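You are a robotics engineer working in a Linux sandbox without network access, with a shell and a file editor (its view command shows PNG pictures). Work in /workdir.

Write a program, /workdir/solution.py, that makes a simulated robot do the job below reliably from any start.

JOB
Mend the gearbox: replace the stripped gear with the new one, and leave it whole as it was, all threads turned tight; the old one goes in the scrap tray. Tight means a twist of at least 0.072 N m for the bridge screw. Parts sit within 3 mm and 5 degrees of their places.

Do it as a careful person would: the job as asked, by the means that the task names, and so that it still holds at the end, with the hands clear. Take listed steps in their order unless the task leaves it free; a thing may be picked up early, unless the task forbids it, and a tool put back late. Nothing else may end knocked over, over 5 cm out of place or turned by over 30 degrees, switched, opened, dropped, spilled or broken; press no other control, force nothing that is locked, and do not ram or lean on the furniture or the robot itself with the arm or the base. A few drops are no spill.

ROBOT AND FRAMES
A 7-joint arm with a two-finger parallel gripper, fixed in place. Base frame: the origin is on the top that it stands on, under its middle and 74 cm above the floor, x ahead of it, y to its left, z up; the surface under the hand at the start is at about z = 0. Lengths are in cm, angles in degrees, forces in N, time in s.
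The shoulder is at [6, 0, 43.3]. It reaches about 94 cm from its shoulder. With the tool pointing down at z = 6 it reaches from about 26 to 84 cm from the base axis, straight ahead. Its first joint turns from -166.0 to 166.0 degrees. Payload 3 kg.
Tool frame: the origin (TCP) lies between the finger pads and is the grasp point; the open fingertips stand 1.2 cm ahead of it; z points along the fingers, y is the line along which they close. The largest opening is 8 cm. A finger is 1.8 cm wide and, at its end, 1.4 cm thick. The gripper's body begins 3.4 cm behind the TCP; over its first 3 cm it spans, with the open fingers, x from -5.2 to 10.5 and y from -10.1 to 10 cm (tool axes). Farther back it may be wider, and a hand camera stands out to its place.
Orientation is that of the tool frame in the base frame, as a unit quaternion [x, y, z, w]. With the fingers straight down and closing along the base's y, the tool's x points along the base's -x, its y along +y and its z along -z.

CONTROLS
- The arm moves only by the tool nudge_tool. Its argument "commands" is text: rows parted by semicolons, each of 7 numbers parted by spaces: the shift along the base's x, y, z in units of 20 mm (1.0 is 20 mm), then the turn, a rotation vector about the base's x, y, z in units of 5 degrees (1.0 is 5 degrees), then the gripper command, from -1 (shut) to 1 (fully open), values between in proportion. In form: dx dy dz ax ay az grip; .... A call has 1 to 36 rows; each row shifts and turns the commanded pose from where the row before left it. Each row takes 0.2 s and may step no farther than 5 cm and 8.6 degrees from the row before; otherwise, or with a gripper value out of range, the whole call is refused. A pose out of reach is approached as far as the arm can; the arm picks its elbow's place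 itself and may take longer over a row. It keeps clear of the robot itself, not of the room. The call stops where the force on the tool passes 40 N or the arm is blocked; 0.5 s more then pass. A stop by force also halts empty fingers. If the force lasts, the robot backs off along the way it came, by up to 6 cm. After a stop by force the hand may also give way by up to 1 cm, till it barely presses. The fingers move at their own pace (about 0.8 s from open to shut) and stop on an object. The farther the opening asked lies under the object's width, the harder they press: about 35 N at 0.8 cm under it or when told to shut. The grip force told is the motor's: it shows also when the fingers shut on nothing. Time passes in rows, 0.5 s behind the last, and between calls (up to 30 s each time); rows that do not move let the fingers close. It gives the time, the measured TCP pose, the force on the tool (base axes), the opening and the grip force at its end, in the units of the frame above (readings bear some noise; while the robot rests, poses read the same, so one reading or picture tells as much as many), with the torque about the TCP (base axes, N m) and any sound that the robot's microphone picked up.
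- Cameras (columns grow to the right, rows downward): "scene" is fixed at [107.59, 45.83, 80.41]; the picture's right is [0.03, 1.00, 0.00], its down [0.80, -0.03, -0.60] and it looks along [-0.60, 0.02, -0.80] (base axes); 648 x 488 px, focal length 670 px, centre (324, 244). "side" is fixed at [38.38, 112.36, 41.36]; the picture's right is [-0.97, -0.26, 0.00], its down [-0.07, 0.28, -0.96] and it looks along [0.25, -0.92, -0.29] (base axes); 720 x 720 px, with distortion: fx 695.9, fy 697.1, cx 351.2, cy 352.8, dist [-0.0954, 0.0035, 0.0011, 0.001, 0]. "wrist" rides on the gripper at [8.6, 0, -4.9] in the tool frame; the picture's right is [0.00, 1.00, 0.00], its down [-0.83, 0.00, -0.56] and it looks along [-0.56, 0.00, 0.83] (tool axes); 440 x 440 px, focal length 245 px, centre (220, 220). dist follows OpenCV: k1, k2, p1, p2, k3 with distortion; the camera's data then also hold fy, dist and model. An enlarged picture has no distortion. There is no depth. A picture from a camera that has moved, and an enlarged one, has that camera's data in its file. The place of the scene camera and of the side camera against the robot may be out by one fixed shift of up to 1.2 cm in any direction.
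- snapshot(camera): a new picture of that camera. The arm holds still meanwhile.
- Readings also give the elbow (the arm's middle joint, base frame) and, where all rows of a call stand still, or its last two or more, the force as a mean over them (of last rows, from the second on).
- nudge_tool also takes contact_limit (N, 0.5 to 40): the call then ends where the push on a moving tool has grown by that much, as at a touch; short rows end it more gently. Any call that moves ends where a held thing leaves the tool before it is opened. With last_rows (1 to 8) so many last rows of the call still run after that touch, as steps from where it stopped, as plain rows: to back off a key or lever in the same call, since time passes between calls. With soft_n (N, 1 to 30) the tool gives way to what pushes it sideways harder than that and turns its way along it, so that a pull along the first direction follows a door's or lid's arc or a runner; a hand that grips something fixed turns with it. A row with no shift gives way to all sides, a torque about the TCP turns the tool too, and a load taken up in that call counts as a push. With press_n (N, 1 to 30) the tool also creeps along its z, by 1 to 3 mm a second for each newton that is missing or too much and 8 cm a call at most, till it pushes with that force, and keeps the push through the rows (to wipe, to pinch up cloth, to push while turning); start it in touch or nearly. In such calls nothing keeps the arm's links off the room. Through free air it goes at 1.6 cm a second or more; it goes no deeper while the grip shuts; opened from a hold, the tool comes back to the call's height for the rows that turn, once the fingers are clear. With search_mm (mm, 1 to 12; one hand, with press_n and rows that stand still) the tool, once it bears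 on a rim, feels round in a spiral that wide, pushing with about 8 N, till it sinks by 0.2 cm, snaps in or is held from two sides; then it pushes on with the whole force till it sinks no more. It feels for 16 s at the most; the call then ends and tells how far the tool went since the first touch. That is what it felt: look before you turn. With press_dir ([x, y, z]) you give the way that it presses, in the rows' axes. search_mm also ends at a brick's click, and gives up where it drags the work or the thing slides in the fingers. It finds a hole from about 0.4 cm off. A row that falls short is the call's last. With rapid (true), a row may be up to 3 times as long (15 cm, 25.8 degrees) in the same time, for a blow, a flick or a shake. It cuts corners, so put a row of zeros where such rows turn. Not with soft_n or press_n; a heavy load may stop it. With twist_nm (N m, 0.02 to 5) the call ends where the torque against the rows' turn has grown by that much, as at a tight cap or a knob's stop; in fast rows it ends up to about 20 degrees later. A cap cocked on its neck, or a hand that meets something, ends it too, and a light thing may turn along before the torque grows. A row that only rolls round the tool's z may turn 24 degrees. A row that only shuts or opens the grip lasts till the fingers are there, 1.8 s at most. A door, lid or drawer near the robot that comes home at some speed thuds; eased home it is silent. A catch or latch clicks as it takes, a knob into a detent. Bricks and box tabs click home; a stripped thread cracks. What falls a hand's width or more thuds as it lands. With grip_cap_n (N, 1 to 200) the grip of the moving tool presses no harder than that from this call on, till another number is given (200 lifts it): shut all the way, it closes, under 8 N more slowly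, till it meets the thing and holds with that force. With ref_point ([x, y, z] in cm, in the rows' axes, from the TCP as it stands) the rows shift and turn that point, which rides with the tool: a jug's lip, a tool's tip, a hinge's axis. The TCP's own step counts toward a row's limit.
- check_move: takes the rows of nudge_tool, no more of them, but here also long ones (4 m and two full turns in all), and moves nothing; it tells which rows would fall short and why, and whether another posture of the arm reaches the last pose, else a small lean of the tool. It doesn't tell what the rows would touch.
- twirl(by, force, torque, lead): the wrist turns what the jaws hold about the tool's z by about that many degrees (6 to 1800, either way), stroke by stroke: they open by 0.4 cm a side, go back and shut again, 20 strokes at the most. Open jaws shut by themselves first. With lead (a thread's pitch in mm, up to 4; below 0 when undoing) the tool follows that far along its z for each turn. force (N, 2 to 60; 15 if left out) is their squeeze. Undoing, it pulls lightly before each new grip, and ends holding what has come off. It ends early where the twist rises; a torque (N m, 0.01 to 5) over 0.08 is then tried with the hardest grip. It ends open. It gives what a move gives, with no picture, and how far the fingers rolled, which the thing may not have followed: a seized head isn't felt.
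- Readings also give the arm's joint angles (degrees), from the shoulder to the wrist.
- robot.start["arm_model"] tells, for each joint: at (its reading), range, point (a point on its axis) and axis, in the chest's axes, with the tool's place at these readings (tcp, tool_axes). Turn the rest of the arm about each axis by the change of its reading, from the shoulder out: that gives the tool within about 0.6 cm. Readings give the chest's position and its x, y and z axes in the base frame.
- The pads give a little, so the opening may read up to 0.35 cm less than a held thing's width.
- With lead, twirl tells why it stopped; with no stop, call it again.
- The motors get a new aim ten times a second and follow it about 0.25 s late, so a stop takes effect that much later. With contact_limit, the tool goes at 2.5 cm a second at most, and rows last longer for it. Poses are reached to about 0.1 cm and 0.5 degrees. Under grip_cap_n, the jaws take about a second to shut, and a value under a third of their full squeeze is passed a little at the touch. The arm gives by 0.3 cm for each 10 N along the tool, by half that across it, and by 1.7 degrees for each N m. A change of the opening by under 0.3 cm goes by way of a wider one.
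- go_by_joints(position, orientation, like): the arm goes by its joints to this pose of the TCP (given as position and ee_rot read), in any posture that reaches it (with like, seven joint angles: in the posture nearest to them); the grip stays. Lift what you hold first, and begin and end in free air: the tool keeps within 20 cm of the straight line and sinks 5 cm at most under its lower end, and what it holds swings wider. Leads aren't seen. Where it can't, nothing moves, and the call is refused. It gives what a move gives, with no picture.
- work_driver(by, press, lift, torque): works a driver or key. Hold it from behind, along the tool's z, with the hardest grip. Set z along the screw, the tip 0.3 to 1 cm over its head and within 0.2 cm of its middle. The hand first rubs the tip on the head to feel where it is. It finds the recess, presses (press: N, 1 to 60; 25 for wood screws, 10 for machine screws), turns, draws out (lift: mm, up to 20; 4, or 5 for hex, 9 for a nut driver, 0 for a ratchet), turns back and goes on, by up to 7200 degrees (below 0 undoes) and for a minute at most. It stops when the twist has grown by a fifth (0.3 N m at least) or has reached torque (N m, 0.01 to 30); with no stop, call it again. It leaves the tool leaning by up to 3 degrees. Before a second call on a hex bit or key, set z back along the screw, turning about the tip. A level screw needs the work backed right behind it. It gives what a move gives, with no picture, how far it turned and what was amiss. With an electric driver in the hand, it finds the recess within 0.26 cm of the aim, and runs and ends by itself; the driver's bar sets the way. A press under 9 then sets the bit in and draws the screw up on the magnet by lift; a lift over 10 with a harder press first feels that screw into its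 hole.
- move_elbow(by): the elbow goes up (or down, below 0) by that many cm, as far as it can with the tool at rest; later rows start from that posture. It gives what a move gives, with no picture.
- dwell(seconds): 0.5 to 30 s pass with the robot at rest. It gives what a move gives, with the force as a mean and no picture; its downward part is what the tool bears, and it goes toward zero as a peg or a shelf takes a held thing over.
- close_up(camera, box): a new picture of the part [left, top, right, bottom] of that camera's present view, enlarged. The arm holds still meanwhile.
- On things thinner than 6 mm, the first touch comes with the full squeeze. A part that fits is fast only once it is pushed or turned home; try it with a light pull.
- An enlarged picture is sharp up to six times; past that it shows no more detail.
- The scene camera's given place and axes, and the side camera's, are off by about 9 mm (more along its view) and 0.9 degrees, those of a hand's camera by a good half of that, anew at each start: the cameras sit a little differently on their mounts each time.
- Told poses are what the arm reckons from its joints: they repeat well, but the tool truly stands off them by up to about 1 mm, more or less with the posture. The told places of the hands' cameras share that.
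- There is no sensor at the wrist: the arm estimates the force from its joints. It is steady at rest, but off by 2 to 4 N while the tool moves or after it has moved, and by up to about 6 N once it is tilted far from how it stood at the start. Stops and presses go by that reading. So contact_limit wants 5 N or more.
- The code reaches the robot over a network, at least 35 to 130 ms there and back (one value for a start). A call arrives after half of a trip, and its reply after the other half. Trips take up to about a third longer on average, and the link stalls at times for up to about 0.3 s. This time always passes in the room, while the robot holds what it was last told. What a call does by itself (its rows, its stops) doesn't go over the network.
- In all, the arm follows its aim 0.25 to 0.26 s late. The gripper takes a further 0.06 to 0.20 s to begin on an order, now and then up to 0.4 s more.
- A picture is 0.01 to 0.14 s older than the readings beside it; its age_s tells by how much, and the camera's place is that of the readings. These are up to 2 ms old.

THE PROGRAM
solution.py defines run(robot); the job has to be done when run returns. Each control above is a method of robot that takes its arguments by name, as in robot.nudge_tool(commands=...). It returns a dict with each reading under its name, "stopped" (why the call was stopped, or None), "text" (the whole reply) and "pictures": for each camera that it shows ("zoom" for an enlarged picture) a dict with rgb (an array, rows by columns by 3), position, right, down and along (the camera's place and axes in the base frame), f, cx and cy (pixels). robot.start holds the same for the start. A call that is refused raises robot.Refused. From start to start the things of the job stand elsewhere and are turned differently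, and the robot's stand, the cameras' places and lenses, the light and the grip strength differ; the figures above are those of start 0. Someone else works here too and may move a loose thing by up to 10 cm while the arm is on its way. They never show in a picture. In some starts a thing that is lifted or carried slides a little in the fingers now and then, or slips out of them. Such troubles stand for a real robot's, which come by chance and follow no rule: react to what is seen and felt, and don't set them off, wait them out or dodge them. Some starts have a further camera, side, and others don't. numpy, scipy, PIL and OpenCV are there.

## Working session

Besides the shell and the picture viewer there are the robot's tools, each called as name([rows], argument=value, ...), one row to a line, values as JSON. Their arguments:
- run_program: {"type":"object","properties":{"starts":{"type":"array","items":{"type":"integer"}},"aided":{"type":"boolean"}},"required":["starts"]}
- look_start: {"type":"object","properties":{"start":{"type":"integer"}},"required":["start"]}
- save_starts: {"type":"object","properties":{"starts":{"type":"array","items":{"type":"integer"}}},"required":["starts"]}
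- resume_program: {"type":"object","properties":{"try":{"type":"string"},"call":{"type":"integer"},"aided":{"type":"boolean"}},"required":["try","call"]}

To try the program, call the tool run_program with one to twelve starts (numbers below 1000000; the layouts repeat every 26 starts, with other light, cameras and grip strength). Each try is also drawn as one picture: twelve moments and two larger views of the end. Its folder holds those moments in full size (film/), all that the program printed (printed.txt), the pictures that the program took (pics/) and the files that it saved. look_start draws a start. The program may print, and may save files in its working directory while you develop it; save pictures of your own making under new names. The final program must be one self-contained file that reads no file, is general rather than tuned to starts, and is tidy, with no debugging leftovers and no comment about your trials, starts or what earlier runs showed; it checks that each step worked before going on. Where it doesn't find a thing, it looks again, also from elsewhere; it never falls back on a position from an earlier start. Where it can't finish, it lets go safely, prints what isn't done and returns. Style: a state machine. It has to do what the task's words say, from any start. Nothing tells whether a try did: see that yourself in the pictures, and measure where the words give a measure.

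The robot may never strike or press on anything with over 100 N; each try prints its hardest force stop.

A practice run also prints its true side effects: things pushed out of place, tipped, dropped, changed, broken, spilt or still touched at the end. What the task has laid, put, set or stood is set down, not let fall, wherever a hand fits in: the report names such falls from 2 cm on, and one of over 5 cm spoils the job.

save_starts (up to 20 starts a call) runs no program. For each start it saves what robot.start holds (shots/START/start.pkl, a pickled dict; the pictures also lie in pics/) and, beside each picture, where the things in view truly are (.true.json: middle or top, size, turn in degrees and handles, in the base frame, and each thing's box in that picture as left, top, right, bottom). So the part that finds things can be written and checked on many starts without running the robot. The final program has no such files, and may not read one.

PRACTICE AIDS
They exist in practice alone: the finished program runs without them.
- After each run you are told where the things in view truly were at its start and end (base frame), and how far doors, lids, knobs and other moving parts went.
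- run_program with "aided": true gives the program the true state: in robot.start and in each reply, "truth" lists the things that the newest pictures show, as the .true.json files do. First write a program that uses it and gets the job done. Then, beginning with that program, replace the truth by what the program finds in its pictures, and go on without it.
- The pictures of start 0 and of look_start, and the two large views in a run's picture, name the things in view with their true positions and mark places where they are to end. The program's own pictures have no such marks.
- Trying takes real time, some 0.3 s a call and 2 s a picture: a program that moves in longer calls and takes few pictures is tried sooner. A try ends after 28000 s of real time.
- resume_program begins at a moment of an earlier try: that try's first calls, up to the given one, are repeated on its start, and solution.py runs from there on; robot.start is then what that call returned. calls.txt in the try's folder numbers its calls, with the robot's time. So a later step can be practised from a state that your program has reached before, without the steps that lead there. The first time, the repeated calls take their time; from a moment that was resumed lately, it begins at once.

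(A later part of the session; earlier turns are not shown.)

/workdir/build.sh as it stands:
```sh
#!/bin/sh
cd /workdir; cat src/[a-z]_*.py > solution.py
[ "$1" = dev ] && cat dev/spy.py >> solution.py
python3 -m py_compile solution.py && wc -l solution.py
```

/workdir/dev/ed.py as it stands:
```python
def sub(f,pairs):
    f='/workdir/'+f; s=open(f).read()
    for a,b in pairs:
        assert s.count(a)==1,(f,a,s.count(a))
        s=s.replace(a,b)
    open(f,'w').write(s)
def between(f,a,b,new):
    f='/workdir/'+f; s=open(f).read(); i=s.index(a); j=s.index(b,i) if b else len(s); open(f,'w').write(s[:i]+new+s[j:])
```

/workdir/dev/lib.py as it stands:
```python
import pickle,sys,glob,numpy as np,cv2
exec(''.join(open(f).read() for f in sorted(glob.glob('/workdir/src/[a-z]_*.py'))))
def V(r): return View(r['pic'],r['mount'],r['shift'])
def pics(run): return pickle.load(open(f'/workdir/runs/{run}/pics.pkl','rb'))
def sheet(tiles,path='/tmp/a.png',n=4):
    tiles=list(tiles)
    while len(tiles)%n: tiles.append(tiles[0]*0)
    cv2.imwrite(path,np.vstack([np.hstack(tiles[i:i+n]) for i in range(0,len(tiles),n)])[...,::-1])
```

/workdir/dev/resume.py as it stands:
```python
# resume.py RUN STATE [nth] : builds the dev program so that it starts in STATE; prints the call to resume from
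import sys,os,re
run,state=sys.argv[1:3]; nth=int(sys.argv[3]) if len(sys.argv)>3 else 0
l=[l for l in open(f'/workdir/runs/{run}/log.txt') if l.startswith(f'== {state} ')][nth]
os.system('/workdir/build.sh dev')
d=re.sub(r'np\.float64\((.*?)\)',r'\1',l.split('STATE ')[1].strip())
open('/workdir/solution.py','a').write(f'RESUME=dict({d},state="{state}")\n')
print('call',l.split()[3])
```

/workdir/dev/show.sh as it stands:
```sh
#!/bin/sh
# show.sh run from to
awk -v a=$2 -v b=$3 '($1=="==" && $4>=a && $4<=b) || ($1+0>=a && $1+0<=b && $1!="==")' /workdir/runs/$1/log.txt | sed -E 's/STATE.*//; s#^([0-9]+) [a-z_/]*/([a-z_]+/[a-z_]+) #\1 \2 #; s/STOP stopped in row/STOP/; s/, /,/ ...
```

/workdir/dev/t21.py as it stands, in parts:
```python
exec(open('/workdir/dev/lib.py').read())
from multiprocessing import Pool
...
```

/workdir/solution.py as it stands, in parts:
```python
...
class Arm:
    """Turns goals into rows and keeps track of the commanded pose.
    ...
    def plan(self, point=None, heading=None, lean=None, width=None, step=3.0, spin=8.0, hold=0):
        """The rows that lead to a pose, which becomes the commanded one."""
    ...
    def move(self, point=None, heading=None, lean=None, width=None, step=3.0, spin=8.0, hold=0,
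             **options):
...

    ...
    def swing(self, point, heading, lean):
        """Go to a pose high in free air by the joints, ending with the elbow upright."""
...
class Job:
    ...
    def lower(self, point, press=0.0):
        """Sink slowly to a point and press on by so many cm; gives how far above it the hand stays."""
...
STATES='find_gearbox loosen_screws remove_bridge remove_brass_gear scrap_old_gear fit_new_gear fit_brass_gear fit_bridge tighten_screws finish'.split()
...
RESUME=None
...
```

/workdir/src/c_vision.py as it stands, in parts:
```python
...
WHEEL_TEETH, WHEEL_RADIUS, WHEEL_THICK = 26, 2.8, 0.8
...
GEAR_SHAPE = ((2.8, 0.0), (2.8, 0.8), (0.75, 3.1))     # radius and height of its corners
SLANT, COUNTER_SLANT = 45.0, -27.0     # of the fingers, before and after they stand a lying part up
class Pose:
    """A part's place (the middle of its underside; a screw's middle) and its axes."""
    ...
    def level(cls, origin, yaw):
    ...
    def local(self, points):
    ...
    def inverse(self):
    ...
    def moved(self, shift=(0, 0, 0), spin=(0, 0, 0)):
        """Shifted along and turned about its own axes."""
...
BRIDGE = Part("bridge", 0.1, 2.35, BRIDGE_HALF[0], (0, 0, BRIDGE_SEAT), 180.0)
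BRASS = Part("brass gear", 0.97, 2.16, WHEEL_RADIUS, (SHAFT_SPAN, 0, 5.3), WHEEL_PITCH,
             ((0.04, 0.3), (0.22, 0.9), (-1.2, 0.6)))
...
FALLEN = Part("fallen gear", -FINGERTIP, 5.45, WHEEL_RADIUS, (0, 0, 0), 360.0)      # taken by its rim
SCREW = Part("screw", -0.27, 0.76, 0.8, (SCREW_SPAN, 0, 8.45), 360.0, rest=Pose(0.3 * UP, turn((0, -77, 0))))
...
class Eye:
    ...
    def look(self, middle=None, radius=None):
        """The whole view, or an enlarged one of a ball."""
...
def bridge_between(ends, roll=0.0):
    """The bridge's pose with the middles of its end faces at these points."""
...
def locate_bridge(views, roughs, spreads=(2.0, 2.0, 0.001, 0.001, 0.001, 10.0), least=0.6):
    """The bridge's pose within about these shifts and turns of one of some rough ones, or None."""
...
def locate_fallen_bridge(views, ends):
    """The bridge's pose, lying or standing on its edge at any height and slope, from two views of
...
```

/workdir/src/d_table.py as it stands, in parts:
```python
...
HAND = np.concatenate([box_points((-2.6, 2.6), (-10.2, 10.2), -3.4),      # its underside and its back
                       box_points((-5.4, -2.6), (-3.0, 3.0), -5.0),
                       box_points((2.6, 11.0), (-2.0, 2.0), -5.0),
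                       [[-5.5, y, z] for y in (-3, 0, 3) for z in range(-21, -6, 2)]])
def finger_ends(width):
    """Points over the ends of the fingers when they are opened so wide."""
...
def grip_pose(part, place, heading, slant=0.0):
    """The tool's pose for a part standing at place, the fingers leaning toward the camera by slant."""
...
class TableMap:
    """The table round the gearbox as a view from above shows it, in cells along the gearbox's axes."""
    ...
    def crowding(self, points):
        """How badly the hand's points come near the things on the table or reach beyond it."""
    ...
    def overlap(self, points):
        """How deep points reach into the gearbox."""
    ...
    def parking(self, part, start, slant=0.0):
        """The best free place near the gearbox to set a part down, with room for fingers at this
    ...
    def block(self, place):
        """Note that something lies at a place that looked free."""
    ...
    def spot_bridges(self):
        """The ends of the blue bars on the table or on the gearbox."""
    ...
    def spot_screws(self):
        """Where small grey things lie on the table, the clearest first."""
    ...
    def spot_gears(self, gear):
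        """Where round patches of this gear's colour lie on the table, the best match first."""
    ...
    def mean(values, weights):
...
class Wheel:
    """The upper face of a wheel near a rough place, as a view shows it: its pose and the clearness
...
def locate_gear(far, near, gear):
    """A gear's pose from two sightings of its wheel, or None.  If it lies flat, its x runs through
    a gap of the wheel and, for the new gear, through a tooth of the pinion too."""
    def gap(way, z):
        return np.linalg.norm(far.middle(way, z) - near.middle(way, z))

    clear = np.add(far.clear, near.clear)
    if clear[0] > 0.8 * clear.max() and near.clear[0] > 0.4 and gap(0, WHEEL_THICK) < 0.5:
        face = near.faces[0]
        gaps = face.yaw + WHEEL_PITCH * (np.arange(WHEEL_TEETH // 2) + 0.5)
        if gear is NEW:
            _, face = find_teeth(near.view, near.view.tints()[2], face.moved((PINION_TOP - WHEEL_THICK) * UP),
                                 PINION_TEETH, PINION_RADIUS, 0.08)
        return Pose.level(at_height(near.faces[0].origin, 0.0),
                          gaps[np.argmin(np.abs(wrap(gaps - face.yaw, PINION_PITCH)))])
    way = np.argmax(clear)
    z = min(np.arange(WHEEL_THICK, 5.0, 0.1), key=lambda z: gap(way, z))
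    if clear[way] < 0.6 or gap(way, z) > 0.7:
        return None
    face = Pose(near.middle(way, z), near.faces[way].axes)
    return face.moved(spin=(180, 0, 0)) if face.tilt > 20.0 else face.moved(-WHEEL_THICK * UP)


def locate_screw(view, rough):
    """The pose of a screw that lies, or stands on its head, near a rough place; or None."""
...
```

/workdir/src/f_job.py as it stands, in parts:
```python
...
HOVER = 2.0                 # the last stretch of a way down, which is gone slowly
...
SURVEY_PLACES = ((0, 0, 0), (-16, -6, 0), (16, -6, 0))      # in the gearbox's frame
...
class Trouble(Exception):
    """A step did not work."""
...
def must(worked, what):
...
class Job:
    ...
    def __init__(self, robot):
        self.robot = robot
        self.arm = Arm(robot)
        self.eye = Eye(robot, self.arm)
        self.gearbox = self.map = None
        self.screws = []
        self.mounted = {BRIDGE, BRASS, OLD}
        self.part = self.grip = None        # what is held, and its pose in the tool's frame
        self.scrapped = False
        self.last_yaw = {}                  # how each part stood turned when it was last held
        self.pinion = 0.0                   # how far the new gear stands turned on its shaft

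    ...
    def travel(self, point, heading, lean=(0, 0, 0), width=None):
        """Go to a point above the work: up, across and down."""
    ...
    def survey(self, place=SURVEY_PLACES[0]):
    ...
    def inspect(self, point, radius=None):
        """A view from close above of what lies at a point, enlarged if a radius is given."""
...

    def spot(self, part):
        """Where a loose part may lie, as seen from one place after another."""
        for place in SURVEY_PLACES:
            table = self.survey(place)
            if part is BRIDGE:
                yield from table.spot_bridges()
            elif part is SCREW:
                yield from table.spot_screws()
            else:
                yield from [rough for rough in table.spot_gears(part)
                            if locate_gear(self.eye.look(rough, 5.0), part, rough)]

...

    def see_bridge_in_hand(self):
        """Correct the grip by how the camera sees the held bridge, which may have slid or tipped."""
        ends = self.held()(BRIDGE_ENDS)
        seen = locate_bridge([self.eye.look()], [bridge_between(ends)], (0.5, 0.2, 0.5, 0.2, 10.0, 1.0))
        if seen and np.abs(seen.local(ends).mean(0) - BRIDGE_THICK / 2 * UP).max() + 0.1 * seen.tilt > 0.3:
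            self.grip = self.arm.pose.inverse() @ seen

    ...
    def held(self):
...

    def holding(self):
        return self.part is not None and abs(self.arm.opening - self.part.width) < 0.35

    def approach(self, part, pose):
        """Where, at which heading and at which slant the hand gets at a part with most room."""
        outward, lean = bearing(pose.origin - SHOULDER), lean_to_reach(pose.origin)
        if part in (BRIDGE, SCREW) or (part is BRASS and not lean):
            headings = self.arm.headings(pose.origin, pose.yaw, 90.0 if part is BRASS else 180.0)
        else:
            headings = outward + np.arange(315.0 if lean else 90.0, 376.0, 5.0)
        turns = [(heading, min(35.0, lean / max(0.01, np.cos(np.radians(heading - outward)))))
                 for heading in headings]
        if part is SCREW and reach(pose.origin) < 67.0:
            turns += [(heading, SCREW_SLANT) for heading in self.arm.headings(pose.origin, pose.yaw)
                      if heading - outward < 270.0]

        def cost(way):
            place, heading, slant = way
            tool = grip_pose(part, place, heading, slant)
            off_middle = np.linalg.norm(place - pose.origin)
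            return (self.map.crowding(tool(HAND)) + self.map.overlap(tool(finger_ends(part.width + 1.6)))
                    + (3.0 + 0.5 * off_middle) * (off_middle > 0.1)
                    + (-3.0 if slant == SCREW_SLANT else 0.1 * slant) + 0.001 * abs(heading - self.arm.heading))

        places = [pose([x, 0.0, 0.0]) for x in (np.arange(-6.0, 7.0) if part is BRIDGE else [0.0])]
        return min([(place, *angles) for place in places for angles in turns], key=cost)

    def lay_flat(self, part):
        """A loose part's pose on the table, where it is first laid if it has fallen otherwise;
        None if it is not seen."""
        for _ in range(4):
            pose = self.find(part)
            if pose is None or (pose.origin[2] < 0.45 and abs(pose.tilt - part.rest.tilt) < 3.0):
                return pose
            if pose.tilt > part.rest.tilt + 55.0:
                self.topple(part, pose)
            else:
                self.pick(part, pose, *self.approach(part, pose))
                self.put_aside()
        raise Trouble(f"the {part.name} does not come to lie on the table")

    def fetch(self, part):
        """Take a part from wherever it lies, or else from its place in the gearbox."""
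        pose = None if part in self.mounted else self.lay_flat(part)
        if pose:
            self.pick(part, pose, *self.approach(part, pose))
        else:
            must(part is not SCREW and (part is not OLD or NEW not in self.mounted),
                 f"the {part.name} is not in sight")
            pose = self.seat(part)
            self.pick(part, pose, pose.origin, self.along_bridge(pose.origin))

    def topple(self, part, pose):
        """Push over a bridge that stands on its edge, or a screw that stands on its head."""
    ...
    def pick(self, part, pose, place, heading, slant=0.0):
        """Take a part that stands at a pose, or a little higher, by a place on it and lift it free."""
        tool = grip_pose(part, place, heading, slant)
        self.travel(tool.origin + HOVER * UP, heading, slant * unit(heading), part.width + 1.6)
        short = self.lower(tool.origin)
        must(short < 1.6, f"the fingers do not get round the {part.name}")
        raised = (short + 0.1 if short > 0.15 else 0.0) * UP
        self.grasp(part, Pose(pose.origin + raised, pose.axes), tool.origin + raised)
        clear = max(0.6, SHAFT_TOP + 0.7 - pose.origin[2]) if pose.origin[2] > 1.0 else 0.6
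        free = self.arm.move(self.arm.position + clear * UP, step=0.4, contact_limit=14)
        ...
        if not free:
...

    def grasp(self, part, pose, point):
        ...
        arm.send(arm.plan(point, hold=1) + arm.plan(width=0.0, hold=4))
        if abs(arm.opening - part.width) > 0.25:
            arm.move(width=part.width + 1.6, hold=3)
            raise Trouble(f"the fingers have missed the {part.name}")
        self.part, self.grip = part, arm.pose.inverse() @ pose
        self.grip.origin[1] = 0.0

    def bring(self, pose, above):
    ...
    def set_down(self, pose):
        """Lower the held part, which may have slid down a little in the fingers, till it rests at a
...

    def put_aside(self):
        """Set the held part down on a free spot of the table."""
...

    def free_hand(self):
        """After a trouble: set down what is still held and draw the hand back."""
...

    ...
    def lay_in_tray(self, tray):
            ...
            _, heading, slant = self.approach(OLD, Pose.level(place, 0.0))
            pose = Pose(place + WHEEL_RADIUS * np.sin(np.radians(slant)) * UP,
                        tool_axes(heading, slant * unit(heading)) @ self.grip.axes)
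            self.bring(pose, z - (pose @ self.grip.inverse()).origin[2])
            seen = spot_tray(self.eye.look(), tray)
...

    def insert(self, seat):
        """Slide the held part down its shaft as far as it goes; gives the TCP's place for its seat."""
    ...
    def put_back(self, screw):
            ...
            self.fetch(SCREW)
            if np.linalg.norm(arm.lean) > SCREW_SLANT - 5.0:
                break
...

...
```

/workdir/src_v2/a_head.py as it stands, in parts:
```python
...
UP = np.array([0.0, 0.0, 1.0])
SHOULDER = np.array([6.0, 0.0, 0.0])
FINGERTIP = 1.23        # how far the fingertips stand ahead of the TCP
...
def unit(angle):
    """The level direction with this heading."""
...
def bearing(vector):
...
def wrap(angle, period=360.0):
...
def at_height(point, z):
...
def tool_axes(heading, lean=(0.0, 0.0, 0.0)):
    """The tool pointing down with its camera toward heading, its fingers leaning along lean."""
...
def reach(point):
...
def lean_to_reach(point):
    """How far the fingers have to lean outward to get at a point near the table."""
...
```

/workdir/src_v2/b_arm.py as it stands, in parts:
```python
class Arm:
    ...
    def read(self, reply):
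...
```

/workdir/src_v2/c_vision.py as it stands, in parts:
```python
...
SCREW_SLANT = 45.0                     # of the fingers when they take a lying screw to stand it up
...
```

```bash
cd /workdir && cat > /tmp/e.py <<'E'
import sys; sys.path.insert(0,'/workdir/dev')
from ed import *
sub('src/d_table.py',[
("clear[0] > 0.8 * clear.max() and near.clear[0] > 0.4 and gap(0, WHEEL_THICK) < 0.5","clear[0] > 0.87 * clear.max() and near.clear[0] > 0.4 and gap(0, WHEEL_THICK) < 0.45"),
("    if clear[way] < 0.6 or gap(way, z) > 0.7:","    if clear[way] < 0.4 or gap(way, z) > 0.9:"),
])
between('src/f_job.py','    def spot(self, part):','    def see_bridge_in_hand','''    def sightings(self, part, table):
        """The poses, or None, that a close look gives where a survey shows something like a part."""
        if part is BRIDGE:
            for ends in table.spot_bridges():
                view = self.inspect(ends.mean(0))
                yield (locate_bridge([view], [bridge_between(ends)], least=0.8)
                       or locate_fallen_bridge([table.view, view], ends))
        elif part is SCREW:
            for rough in [rough for rough in table.spot_screws()
                          if locate_screw(self.eye.look(rough, 2.5), rough)]:
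                yield locate_screw(self.inspect(rough, 2.5), rough)
        else:
            for far in [Wheel(self.eye.look(rough, 5.0), rough) for rough in table.spot_gears(part)]:
                if max(far.clear) > 0.24:
                    yield locate_gear(far, Wheel(self.inspect(far.rough, 5.0), far.rough), part)

    def find(self, part):
        """A loose part's pose, looked for from one place after another; None if it is not seen."""
        for place in SURVEY_PLACES:
            for pose in filter(None, self.sightings(part, self.survey(place))):
                return pose
        return None

''')
between('src/f_job.py','    def holding(self):','    def fetch(self, part):','''    def holding(self):
        return self.part is not None and abs(self.arm.opening - self.width) < 0.35

    def approach(self, part, pose):
        """Where, at which heading and at which slant the hand gets at a part with most room."""
        outward, lean = bearing(pose.origin - SHOULDER), lean_to_reach(pose.origin)
        if part in (BRIDGE, SCREW) or (part is BRASS and not lean):
            headings = self.arm.headings(pose.origin, pose.yaw, 90.0 if part is BRASS else 180.0)
        else:
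            headings = outward + np.arange(315.0 if lean else 90.0, 376.0, 5.0)
        angles = [(heading, min(35.0, lean / max(0.01, np.cos(np.radians(heading - outward)))))
                  for heading in headings]
        if pose.tilt > 70.0 and reach(pose.origin) < 67.0:
            angles += [(heading, SLANT) for heading in self.arm.headings(pose.origin, pose.facing)
                       if heading - outward < 270.0]
        if part is FALLEN:
            middle = pose(WHEEL_THICK / 2 * UP)
            ways = [(at_height(middle, max(middle[2], 1.35)) + FINGERTIP * np.sin(np.radians(slant)) * unit(heading),
                     heading, slant) for heading, slant in angles]
        else:
            ways = [(pose([x, 0.0, 0.0]), *way) for way in angles
                    for x in (np.arange(-6.0, 7.0) if part is BRIDGE else [0.0])]

        def cost(way):
            place, heading, slant = way
            tool = grip_pose(part, place, heading, slant)
            off_middle = np.linalg.norm(place - pose.origin) if part is BRIDGE else 0.0
            askew = abs(tool.axes[:, 1] @ pose.axes[:, 2])
            return (self.map.crowding(tool(HAND)) + self.map.overlap(tool(finger_ends(part.width + 1.6)))
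                    + (3.0 + 0.5 * off_middle) * (off_middle > 0.1) + 20.0 * askew
                    + (-3.0 if slant == SLANT else 0.1 * slant) + 0.001 * abs(heading - self.arm.heading))

        return min(ways, key=cost)

    def lay_flat(self, part):
        """A loose part's pose on the table, where it is first laid if it has fallen otherwise, with
        its x as near as can be to how it was last held; None if it is not seen."""
        for _ in range(5):
            pose = self.find(part)
            if pose is None:
                return None
            if pose.origin[2] < 0.45 and abs(pose.tilt - part.rest.tilt) < 3.0:
                turned = self.last_yaw.get(part, pose.yaw) - pose.yaw
                return pose.moved(spin=(turned - wrap(turned, part.symmetry)) * UP)
            if part in (BRIDGE, SCREW) and pose.tilt > part.rest.tilt + 55.0:
                self.topple(part, pose)
            else:
                taken = part if part is BRIDGE else FALLEN
                self.pick(taken, pose, *self.approach(taken, pose))
                self.put_aside()
        raise Trouble(f"the {part.name} does not come to lie on the table")

''')
between('src/f_job.py','    def put_aside(self):','    def free_hand(self):','''    def on_its_rim(self, place, heading, slant):
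        """The pose in which the held gear touches down at a place with the fingers so slanted."""
        axes = tool_axes(heading, slant * unit(heading)) @ self.grip.axes
        return Pose(place + np.max(np.dot(GEAR_SHAPE, [np.hypot(*axes[:2, 2]), -axes[2, 2]])) * UP, axes)

    def put_aside(self):
        """Set the held part down on a free spot of the table.  A lying part is laid so that slanting
        fingers can take it; a gear that they have taken is tipped toward its face."""
        arm, part = self.arm, self.part
        slant = SLANT if self.held().tilt > 70.0 else 0.0
        if part is FALLEN and self.slanting():
            slant = COUNTER_SLANT
        for _ in range(3):
            spot = self.map.parking(part, arm.heading, slant)
            if spot is None:
                break
            place, heading = spot
            if slant == SLANT:
                heading += wrap(arm.heading - self.held().facing)
            if part is FALLEN:
                pose = self.on_its_rim(place, heading, min(slant, 0.0))
            else:
                pose = Pose.level(place, heading + self.held().yaw - arm.heading) @ part.rest
            if self.set_down(pose):
                return
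            self.map.block(place)
        raise Trouble(f"there is no room for the {part.name}")

''')
sub('src/f_job.py',[
("    def approach(self, part, pose):","    def slanting(self):\n        return np.linalg.norm(self.arm.lean) > SLANT - 5.0\n\n    def approach(self, part, pose):"),
("            if np.linalg.norm(arm.lean) > SCREW_SLANT - 5.0:","            if self.slanting():"),
("        self.scrapped = False\n","        self.width = 0.0                    # of the grip on it\n        self.scrapped = False\n"),
("        if abs(arm.opening - part.width) > 0.25:","        if abs(arm.opening - part.width) > max(0.25, 0.2 * part.width * (part is FALLEN)):"),
("        self.part, self.grip = part, arm.pose.inverse() @ pose\n        self.grip.origin[1] = 0.0\n",
 "        self.part, self.grip, self.width = part, arm.pose.inverse() @ pose, arm.opening\n        self.grip.origin[1] = 0.0\n"),
("""            pose = Pose(place + WHEEL_RADIUS * np.sin(np.radians(slant)) * UP,
                        tool_axes(heading, slant * unit(heading)) @ self.grip.axes)
""","            pose = self.on_its_rim(place, heading, slant)\n"),
("        must(short < 1.6, f","        must(short < 1.6, f"),
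])
E
python3 /tmp/e.py; grep -n "SCREW_SLANT" src/*.py; sed -n '/def pick/,/def grasp/p' src/f_job.py; for s in 205 209 200 203 206 207 202 204 210; do echo $s $(grep injected runs/046_start$s/log.txt | tail -1 | cut -d' ' -f1) $(grep -A5 injected runs/046_start$s/log.txt | grep "^==" | tail -1 | cut -c1-40) $(grep -c "^== scrap_old" runs/046_start$s/log.txt); done
```

```text
    def pick(self, part, pose, place, heading, slant=0.0):
        """Take a part that stands at a pose, or a little higher, by a place on it and lift it free."""
        tool = grip_pose(part, place, heading, slant)
        self.travel(tool.origin + HOVER * UP, heading, slant * unit(heading), part.width + 1.6)
        short = self.lower(tool.origin)
        must(short < 1.6, f"the fingers do not get round the {part.name}")
        raised = (short + 0.1 if short > 0.15 else 0.0) * UP
        self.grasp(part, Pose(pose.origin + raised, pose.axes), tool.origin + raised)
        clear = max(0.6, SHAFT_TOP + 0.7 - pose.origin[2]) if pose.origin[2] > 1.0 else 0.6
        free = self.arm.move(self.arm.position + clear * UP, step=0.4, contact_limit=14)
        must(self.holding(), "the hand is empty")
        if free and part is BRIDGE:
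            self.see_bridge_in_hand()
            free = part not in self.mounted or self.held().tilt < 4.0
        if not free:
            self.lower(tool.origin + raised)
            self.release()
            raise Stuck(f"the {part.name} does not come free")
        self.mounted.discard(part)

    def grasp(self, part, pose, point):
205 122 == scrap_old_gear call 124 t 355.6 STATE 6
209 124 == scrap_old_gear call 126 t 335.3 STATE 6
200 156 == fit_new_gear call 158 t 396.1 STATE { 1
203 121 == scrap_old_gear call 123 t 343.5 STATE 6
206 121 == scrap_old_gear call 123 t 345.0 STATE 6
207 175 == fit_new_gear call 177 t 438.4 STATE { 1
202 142 == fit_new_gear call 144 t 379.4 STATE { 1
204 198 == fit_new_gear call 200 t 476.1 STATE { 1
210 122 == scrap_old_gear call 124 t 342.1 STATE 6
```

```bash
cd /workdir && cat > /tmp/e.py <<'E'
import sys; sys.path.insert(0,'/workdir/dev')
from ed import *
sub('src/f_job.py',[
("max(0.25, 0.2 * part.width * (part is FALLEN)):","(1.1 if part is FALLEN else 0.25):"),
("        self.travel(tool.origin + HOVER * UP, heading, slant * unit(heading), part.width + 1.6)","        self.travel(tool.origin + 1.5 * HOVER * UP, heading, slant * unit(heading), part.width + 1.6)"),
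])
E
python3 /tmp/e.py; cat > dev/r.sh <<'E'
#!/bin/sh
# r.sh RUN STATE nth STOPSTATE
cd /workdir; python3 dev/resume.py $1 $2 $3
[ -n "$4" ] && echo "Job.$4=lambda self: None" >> solution.py
E
chmod +x dev/r.sh; cat >> dev/resume.py <<'E'
E
python3 - <<'E'
# one program for many resumes: pick the state by the gearbox nearest to where the robot's first picture says... simpler: keyed by start number in cwd
open('/workdir/dev/multi.py','w').write('''# multi.py STOP_AFTER RUN:STATE:nth ... : dev program that resumes each of these (keyed by the start in the cwd's name)
import sys,os,re
os.system('/workdir/build.sh dev'); T={}
for a in sys.argv[2:]:
    run,state,nth=a.split(':'); l=[l for l in open(f'/workdir/runs/{run}/log.txt') if l.startswith(f'== {state} ')][int(nth)]
    d=eval(re.sub(r'np\\.float64\\((.*?)\\)',r'\\1',l.split('STATE ')[1].strip())); d['state']=state; T[run.split('start')[1]]=d; print(run,'call',l.split()[3])
o=f"import os\\nRESUME={T}[os.getcwd().split('start')[-1].split('_')[0]]\\n"
if sys.argv[1]=='1': o+="for _n in STATES:\\n    if _n!=RESUME['state']: setattr(Job,_n,lambda self: None)\\n"
open('/workdir/solution.py','a').write(o)
''')
E
python3 dev/multi.py 1 046_start205:scrap_old_gear:1 046_start209:scrap_old_gear:1 046_start203:scrap_old_gear:1 046_start206:scrap_old_gear:1 046_start210:scrap_old_gear:1 046_start200:fit_new_gear:2 046_start207:fit_new_gear:1 046_start202:fit_new_gear:1 046_start204:fit_new_gear:1; ls runs/044_start116 | head -20
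```

```text
1460 solution.py
046_start205 call 124
046_start209 call 126
046_start203 call 123
046_start206 call 123
046_start210 call 124
046_start200 call 158
046_start207 call 177
046_start202 call 144
046_start204 call 200
calls.txt
film
film.png
log.txt
pics
pics.pkl
printed.txt
solution.py
```

resume_program(try="046_start209", call=126, aided=true)

```text
start 209: the program ran to its end; ended at 830 s after 216 calls; force stops 1, the hardest at 40 N; side effects: none; picture: runs/047_start209/film.png
truly, at the start (base frame, cm): steel pinion middle [63.5, 34.1, 5.8], turned 135.0 degrees; new gear middle [82.6, 23.7, 1.6], turned 38.0 degrees; brass gear middle [58.1, 39.5, 6.3], turned 135.0 degrees; bridge plate middle [60.8, 36.8, 7.7], turned 135.0 degrees; bridge screw middle [66.4, 31.2, 7.6], turned 135.0 degrees; bridge screw middle [55.2, 42.4, 7.6], turned 135.0 degrees; stripped gear middle [60.7, 36.6, 5.8], turned 135.0 degrees; scrap top [62.1, 18.2, 0.4], turned -170.0 degrees; leaflet middle [39.8, 11.5, 13.3], turned 133.0 degrees; scrap tray middle [62.1, 18.2, 1.4], turned -170.0 degrees
truly, at the end (base frame, cm): steel pinion middle [63.5, 34.1, 5.8], turned 135.0 degrees; new gear middle [82.6, 23.7, 1.6], turned 38.0 degrees; brass gear middle [53.3, 51.2, 1.0], turned 139.0 degrees; bridge plate middle [44.9, 39.9, 0.3], turned 139.0 degrees; bridge screw middle [50.9, 34.7, 0.8], turned -148.0 degrees; bridge screw middle [39.0, 45.1, 0.8], turned 122.0 degrees; stripped gear middle [62.3, 18.2, 2.0], turned 8.0 degrees; scrap top [62.1, 18.2, 0.4], turned -170.0 degrees; leaflet middle [39.8, 11.5, 13.3], turned 133.0 degrees; scrap tray middle [62.1, 18.2, 1.4], turned -170.0 degrees; cross screwdriver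 middle [48.9, 56.2, 1.5], turned -122.0 degrees
truly, parts that move: label printer power switch turns from 0 (shut) to 90 (open) degrees: 0 at the start, 0 to 0 on the way, 0 at the end
scrap_old_gear: the way is blocked
scrap_old_gear: the stripped gear does not come to lie on the table
t 830.4 calls 214
```

```bash
cd /workdir; dev/show.sh 047_start209 0 215 170 | grep -v "overlook\|close_up\|inspect\|swing" | sed -E 's/ e[0-9]+ j[-0-9,]+//; s/STOP [0-9]+:[^|]*/STOP /' | head -90
```

```text
== scrap_old_gear call 0 t 0 
13 pick/travel t361 p[6.05,14.01,5.44] h22 o7.07 F[-1,1,2]
14 pick/lower t364 p[6.0,14.01,2.41] h22 o7.07 F[0,1,0]
15 pick/grasp t367 p[5.98,14.01,2.42] h22 o5.47 F[0,1,-1] |stripped [6.1,14.8,1.5] y76 t131
16 lay_flat/pick t370 p[5.99,13.99,8.64] h22 o5.47 F[0,3,0] |stripped [6.1,14.8,7.7] y77 t131
17 bring/travel t378 p[-25.65,19.82,4.43] h172 o5.47 F[1,0,-1] |stripped [-26.2,19.3,3.5] y-134 t131
18 travel/settle t378 p[-25.65,19.83,4.32] h171 o5.47 F[1,1,1] |stripped [-26.2,19.3,3.4] y-135 t131
19 set_down/lower t381 p[-25.73,19.77,2.38] h171 o5.47 F[-1,2,4] |stripped [-26.3,19.2,1.5] y-135 t131
20 set_down/release t383 p[-25.69,19.87,2.39] h171 o6.69 F[-1,1,1] |stripped [-26.3,19.3,1.5] y-135 t131
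31 pick/travel t412 p[-25.64,19.98,5.29] h-10 o7.07 F[-1,0,1]
32 travel/settle t412 p[-25.65,20.01,5.31] h-10 o7.07 F[0,1,0]
33 travel/settle t413 p[-25.69,19.93,5.31] h-10 o7.07 F[0,1,0]
34 pick/lower t416 p[-25.67,19.9,2.38] h-10 o7.07 F[0,3,1]
35 pick/grasp t418 p[-25.69,19.9,2.37] h-10 o5.47 F[0,3,1]
36 lay_flat/pick t422 p[-25.71,19.89,8.71] h-10 o5.47 F[1,1,-2] |stripped [-26.3,19.3,7.8] y-135 t131
37 bring/travel t426 p[5.98,16.32,4.48] h-1 o5.47 F[0,2,0] |stripped [5.5,15.7,3.6] y-126 t132
38 set_down/lower t429 p[6.03,16.32,2.37] h-1 o5.47 F[0,3,4] |stripped [5.5,15.7,1.5] y-126 t131
39 set_down/release t430 p[6.02,16.34,2.48] h-1 o6.69 F[0,2,2] |stripped [5.6,15.8,1.5] y-126 t131
50 pick/travel t453 p[6.11,16.29,5.78] h-180 o7.07 F[-2,0,2]
51 pick/lower t456 p[6.1,16.33,2.77] h-180 o7.07 F[1,-1,2]
52 pick/grasp t459 p[6.1,16.33,2.77] h-180 o5.46 F[1,0,2] |stripped [5.7,15.7,1.5] y-126 t131
53 lay_flat/pick t462 p[6.09,16.31,9.01] h-180 o5.46 F[-3,1,2] |stripped [5.7,15.7,7.7] y-126 t131
54 bring/travel t467 p[-26.34,14.51,4.74] h-101 o5.46 F[-2,6,2] STOP |stripped [-25.4,13.3,5.1] y18 t5
55 bring/travel t472 p[-21.06,0.54,5.12] h-151 o5.46 F[1,2,1] |stripped [-21.4,-0.9,4.8] y-57 t86
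56 set_down/lower t474 p[-21.06,0.54,3.08] h-151 o5.46 F[2,2,2] |stripped [-21.3,-1.0,2.7] y-57 t86
57 set_down/release t476 p[-21.05,0.56,3.22] h-151 o6.66 F[1,1,0] |stripped [-21.6,-3.1,1.4] y-100 t132
58 free_hand t479 p[-21.1,0.6,13.08] h-151 o7.46 F[0,2,0] |stripped [-21.7,-3.0,1.4] y-100 t132
== scrap_old_gear call 58 t 478.6 
71 pick/travel t499 p[-21.25,-2.5,5.52] h8 o7.06 F[-1,0,0]
72 travel/settle t500 p[-21.26,-2.46,5.5] h8 o7.06 F[-1,1,0]
73 pick/lower t503 p[-21.31,-2.41,2.44] h8 o7.06 F[1,1,2]
74 pick/grasp t505 p[-21.35,-2.41,2.48] h8 o5.47 F[1,2,2] |stripped [-21.8,-3.0,1.4] y-100 t132
75 lay_flat/pick t509 p[-21.3,-2.38,8.64] h8 o5.47 F[0,1,0] |stripped [-21.7,-3.0,7.6] y-100 t132
76 bring/travel t512 p[-26.8,18.08,4.48] h-23 o5.47 F[0,1,1] |stripped [-27.5,17.9,3.4] y-131 t132
77 set_down/lower t514 p[-26.8,18.08,2.51] h-23 o5.47 F[-2,2,4] |stripped [-27.5,17.8,1.4] y-130 t131
78 set_down/release t516 p[-26.76,18.1,2.59] h-23 o6.69 F[-2,2,3] |stripped [-27.5,17.9,1.4] y-130 t132
89 pick/travel t538 p[-26.85,18.15,5.34] h160 o7.07 F[1,1,1]
90 pick/lower t542 p[-26.81,18.16,2.31] h160 o7.07 F[0,2,1]
91 pick/grasp t544 p[-26.81,18.16,2.32] h160 o5.47 F[0,3,0]
92 lay_flat/pick t548 p[-26.79,18.13,8.56] h160 o5.47 F[0,1,0] |stripped [-27.5,17.9,7.6] y-130 t132
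93 bring/travel t552 p[7.75,16.26,4.29] h169 o5.47 F[1,1,0] |stripped [7.1,15.8,3.4] y-122 t132
94 travel/settle t553 p[7.75,16.29,4.3] h169 o5.47 F[1,1,0]
95 set_down/lower t555 p[7.75,16.31,2.33] h169 o5.47 F[0,1,3] |stripped [7.1,16.0,1.4] y-121 t132
96 set_down/release t557 p[7.75,16.3,2.33] h169 o6.67 F[1,1,0]
107 pick/travel t586 p[7.71,16.1,5.18] h5 o7.07 F[0,1,1]
108 travel/settle t587 p[7.69,16.13,5.17] h5 o7.07 F[0,1,1]
109 travel/settle t588 p[7.74,16.21,5.09] h4 o7.07 F[-1,1,0]
110 pick/lower t591 p[7.74,16.18,2.14] h4 o7.07 F[1,1,0]
111 pick/grasp t593 p[7.74,16.18,2.15] h4 o5.42 F[1,0,1] |stripped [7.2,15.9,1.4] y-122 t132
112 lay_flat/pick t597 p[7.78,16.23,8.6] h4 o5.42 F[-1,2,-1] |stripped [7.2,15.9,7.8] y-122 t132
113 bring/travel t602 p[-25.59,19.52,4.34] h13 o5.41 F[1,1,-1] |stripped [-26.1,19.1,3.6] y-113 t132
114 set_down/lower t604 p[-25.55,19.53,2.14] h13 o5.41 F[1,0,0] |stripped [-26.1,19.1,1.4] y-113 t132
115 set_down/release t606 p[-25.55,19.53,2.15] h13 o6.61 F[1,0,0] |stripped [-26.0,19.1,1.4] y-113 t132
126 pick/travel t632 p[-25.53,19.64,5.34] h-10 o7.01 F[0,2,-1]
127 travel/settle t633 p[-25.4,19.61,5.47] h-10 o7.01 F[0,0,-1]
128 pick/lower t636 p[-25.43,19.63,2.46] h-10 o7.01 F[1,0,0]
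129 pick/grasp t638 p[-25.44,19.64,2.47] h-10 o5.49 F[0,0,0] |stripped [-26.1,19.1,1.4] y-113 t132
130 lay_flat/pick t642 p[-25.42,19.57,8.69] h-10 o5.49 F[0,1,0] |stripped [-26.0,19.1,7.6] y-113 t132
131 bring/travel t646 p[6.85,16.33,4.36] h-1 o5.49 F[0,2,0] |stripped [6.3,15.7,3.3] y-104 t132
132 set_down/lower t648 p[6.78,16.3,2.44] h-1 o5.49 F[0,0,8] |stripped [6.3,15.7,1.4] y-104 t132
133 set_down/release t650 p[6.78,16.3,2.44] h-1 o6.69 F[1,1,3] |stripped [6.2,15.8,1.4] y-104 t132
144 pick/travel t676 p[6.8,16.3,5.44] h3 o7.09 F[1,2,0]
145 travel/settle t677 p[6.73,16.24,5.49] h3 o7.09 F[1,3,0]
146 pick/lower t680 p[6.69,16.32,2.52] h3 o7.09 F[0,3,0]
147 pick/grasp t682 p[6.68,16.31,2.52] h3 o5.47 F[0,2,0]
148 lay_flat/pick t686 p[6.64,16.4,8.72] h3 o5.47 F[1,1,-2] |stripped [6.1,15.8,7.6] y-104 t132
149 bring/travel t690 p[-26.11,19.5,4.48] h-18 o5.47 F[0,2,0] |stripped [-26.8,19.1,3.4] y-125 t132
150 travel/settle t691 p[-25.98,19.47,4.46] h-18 o5.47 F[0,3,0] |stripped [-26.6,19.1,3.4] y-125 t132
151 set_down/lower t694 p[-25.99,19.34,2.52] h-18 o5.47 F[-1,2,5] |stripped [-26.7,18.9,1.4] y-125 t132
152 set_down/release t696 p[-25.92,19.41,2.5] h-18 o6.69 F[0,3,0] |stripped [-26.6,19.0,1.4] y-125 t132
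153 free_hand t698 p[-25.96,19.48,12.98] h-18 o7.49 F[1,2,-2]
== scrap_old_gear call 153 t 698.2 
166 pick/travel t723 p[-26.02,19.48,5.33] h-20 o7.07 F[0,1,-1]
167 travel/settle t724 p[-25.95,19.46,5.37] h-20 o7.07 F[1,0,0]
168 pick/lower t727 p[-25.91,19.38,2.34] h-20 o7.07 F[1,2,1]
169 pick/grasp t729 p[-25.91,19.38,2.34] h-20 o5.47 F[1,2,1]
170 lay_flat/pick t733 p[-25.94,19.45,8.52] h-20 o5.47 F[-1,4,0] |stripped [-26.6,19.1,7.6] y-125 t132
171 bring/travel t737 p[4.82,16.83,4.21] h9 o5.47 F[-1,1,0] |stripped [4.4,16.1,3.3] y-96 t132
172 travel/settle t738 p[4.81,16.82,4.38] h9 o5.47 F[0,1,0] |stripped [4.4,16.1,3.4] y-96 t132
173 set_down/lower t740 p[4.83,16.78,2.31] h9 o5.47 F[-1,1,3] |stripped [4.4,16.1,1.4] y-96 t132
174 set_down/release t742 p[4.85,16.79,2.31] h8 o6.69 F[0,2,0] |stripped [4.4,16.1,1.4] y-97 t132
185 pick/travel t765 p[4.77,16.75,5.74] h-170 o7.07 F[0,0,1]
186 pick/lower t768 p[4.78,16.79,2.85] h-170 o7.07 F[-1,1,1]
187 pick/grasp t770 p[4.78,16.81,2.77] h-170 o5.46 F[-1,1,1] |stripped [4.4,16.1,1.5] y-96 t132
188 lay_flat/pick t774 p[4.76,16.72,9.07] h-170 o5.46 F[-1,0,0] |stripped [4.4,16.1,7.7] y-96 t132
189 bring/travel t779 p[-25.67,14.36,4.77] h-101 o5.46 F[1,5,2] |stripped [-24.7,13.1,5.1] y0 t60
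190 travel/settle t780 p[-25.7,14.48,4.79] h-101 o5.46 F[0,6,2] |stripped [-24.8,13.3,5.1] y0 t61
191 set_down/lower t782 p[-25.71,14.48,2.71] h-101 o5.46 F[1,6,5] |stripped [-24.8,13.3,3.0] y0 t60
192 set_down/release t784 p[-25.72,14.49,2.71] h-101 o6.66 F[1,5,2] |stripped [-25.2,14.2,1.6] y8 t0
203 pick/travel t807 p[-25.33,14.26,6.6] h168 o3.09 F[0,2,0]
```

```bash
cd /workdir; cat > /tmp/t.py <<'E'
exec(open('/workdir/dev/lib.py').read())
P=pics('047_start209'); ks=[k for k in P if P[k]['who'].endswith('overlook/look')]; print(ks)
tiles=[]
for k in (ks[1],[k for k in ks if 39<k<50][0]):
    r=P[k]; G=Pose(*r['gearbox']); m=TableMap(V(r),G); tiles.append(np.asarray(r['pic']['rgb']))
    def lay(x,lo,hi): return cv2.resize(cv2.applyColorMap(np.uint8(np.clip((x.T[:, ::-1]-lo)/(hi-lo),0,1)*255),cv2.COLORMAP_JET),(440,440))[...,::-1]
    tiles.append(lay(m.heights,0,9))
    for slant in (SLANT,COUNTER_SLANT):
        pl,h=m.parking(FALLEN,20.0,slant); pts=grip_pose(FALLEN,pl+2.3*UP,h,slant)(HAND)
        print(k,slant,G.local(pl).round(1),round(h),round(h-bearing(G.origin-SHOULDER)),'crowd',m.crowding(pts).round(1),'lowest',pts[:,2].min().round(1))
sheet(tiles)
E
python3 /tmp/t.py
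```

```text
[3, 4, 5, 23, 42, 61, 62, 63, 81, 99, 118, 136, 156, 157, 158, 177, 195, 214]
4 45.0 [-26.3  17.    0. ] 139 105 crowd 7.5 lowest 2.3
4 -27.0 [-25.5  16.5   0. ] 249 215 crowd 3.7 lowest 1.2
42 45.0 [-26.7  15.3   0. ] 139 105 crowd 7.7 lowest 2.3
42 -27.0 [-26.5  14.5   0. ] 259 225 crowd 3.1 lowest 1.2
```

View /tmp/a.png

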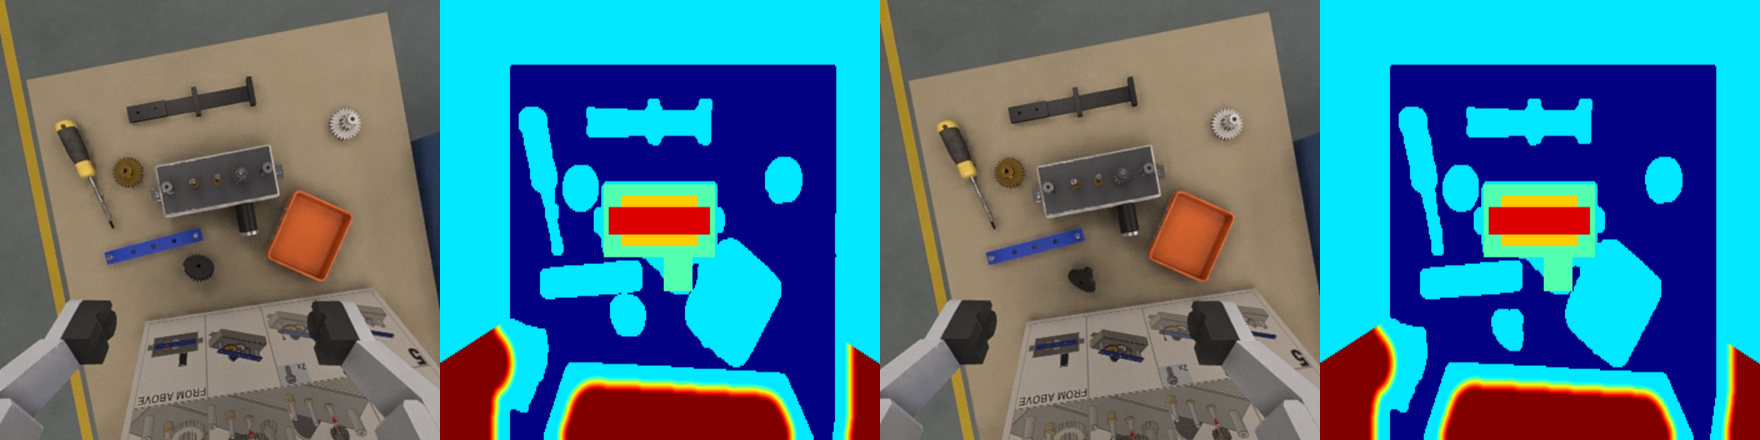

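```bash
cd /workdir && ./build.sh && cat >> solution.py <<'E'
def run(robot):
    arm=Arm(robot); b=38.0; first=True
    arm.move(at_height(arm.aim,36))
    for slant in (45.0,-27.0):
        for h in range(90,376,30):
            o=f'slant {slant} h {h}:'
            arm.swing(SHOULDER+62*unit(b)+36*UP,b+h,(0,0,0))
            keep=(arm.aim.copy(),arm.heading,arm.lean.copy())
            for r in (45,55,62,67,72,77):
                arm.aim,arm.heading,arm.lean=keep[0].copy(),keep[1],keep[2].copy()
                p=SHOULDER+r*unit(b)
                rows=arm.plan(at_height(arm.aim,13),step=12)+arm.plan(p+13*UP,lean=slant*unit(b+h),step=3.2)+arm.plan(p+2.3*UP,step=3)
                t=robot.check_move(commands='; '.join(rows))['text']
                if first or (r==77 and h==180 and slant>0): print(t[:500]); first=False
                o+=f" {r}:{'x' if 'short' in t.lower() and 'no row' not in t.lower() else 'ok'}"
            print(o)
E
```

```text
1372 solution.py
```

run_program(starts=[3], aided=true)

```text
start 3: the program ran to its end; ended at 56 s after 141 calls; force stops 0; side effects: none; picture: runs/048_start3/film.png
truly, at the start (base frame, cm): steel pinion middle [45.8, 37.6, 5.8], turned 135.0 degrees; new gear middle [66.1, 35.8, 1.6], turned -7.0 degrees; brass gear middle [40.4, 43.0, 6.3], turned 135.0 degrees; bridge plate middle [43.1, 40.3, 7.7], turned 135.0 degrees; bridge screw middle [48.7, 34.7, 7.6], turned 135.0 degrees; bridge screw middle [37.5, 45.9, 7.6], turned 135.0 degrees; stripped gear middle [43.0, 40.1, 5.8], turned 135.0 degrees; scrap top [56.1, 20.4, 0.4], turned -3.0 degrees; leaflet middle [24.6, 20.1, 13.3], turned 134.0 degrees; scrap tray middle [56.1, 20.4, 1.4], turned -3.0 degrees; cross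 screwdriver middle [31.3, 51.3, 1.5], turned -135.0 degrees
truly, at the end (base frame, cm): steel pinion middle [45.8, 37.6, 5.8], turned 135.0 degrees; new gear middle [66.1, 35.8, 1.6], turned -7.0 degrees; brass gear middle [40.4, 43.0, 6.3], turned 135.0 degrees; bridge plate middle [43.1, 40.3, 7.7], turned 135.0 degrees; bridge screw middle [48.7, 34.7, 7.6], turned 135.0 degrees; bridge screw middle [37.5, 45.9, 7.6], turned 135.0 degrees; stripped gear middle [43.0, 40.1, 5.8], turned 135.0 degrees; scrap top [56.1, 20.4, 0.4], turned -3.0 degrees; scrap tray middle [56.1, 20.4, 1.4], turned -3.0 degrees; cross screwdriver middle [31.3, 51.3, 1.5], turned -135.0 degrees; leaflet middle [24.6, 20.1, 13.3], turned 134.0 degrees
every row is in reach
slant 45.0 h 90: 45:ok 55:ok 62:ok 67:ok 72:ok 77:x
slant 45.0 h 120: 45:ok 55:ok 62:ok 67:ok 72:x 77:x
slant 45.0 h 150: 45:ok 55:ok 62:ok 67:x 72:x 77:x
would fall short: row 6, 7, 8, 9, 10, 11, 12 (row 6: the arm is stretched; short by 1.5 cm and 4.0 degrees; no clear posture reaches the last pose from here)
slant 45.0 h 180: 45:ok 55:ok 62:x 67:x 72:x 77:x
slant 45.0 h 210: 45:ok 55:ok 62:ok 67:x 72:x 77:x
slant 45.0 h 240: 45:ok 55:ok 62:ok 67:ok 72:x 77:x
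slant 45.0 h 270: 45:ok 55:ok 62:ok 67:ok 72:ok 77:x
slant 45.0 h 300: 45:ok 55:ok 62:ok 67:ok 72:ok 77:ok
slant 45.0 h 330: 45:ok 55:ok 62:ok 67:ok 72:ok 77:ok
slant 45.0 h 360: 45:x 55:x 62:ok 67:ok 72:ok 77:ok
slant -27.0 h 90: 45:ok 55:ok 62:ok 67:ok 72:ok 77:ok
slant -27.0 h 120: 45:ok 55:ok 62:ok 67:ok 72:ok 77:ok
slant -27.0 h 150: 45:ok 55:ok 62:ok 67:ok 72:ok 77:ok
slant -27.0 h 180: 45:ok 55:ok 62:ok 67:ok 72:ok 77:ok
slant -27.0 h 210: 45:ok 55:ok 62:ok 67:ok 72:ok 77:ok
slant -27.0 h 240: 45:ok 55:ok 62:ok 67:ok 72:ok 77:ok
slant -27.0 h 270: 45:ok 55:ok 62:ok 67:ok 72:ok 77:ok
slant -27.0 h 300: 45:ok 55:ok 62:ok 67:ok 72:ok 77:x
slant -27.0 h 330: 45:ok 55:ok 62:ok 67:ok 72:x 77:x
slant -27.0 h 360: 45:ok 55:ok 62:ok 67:ok 72:x 77:x
```

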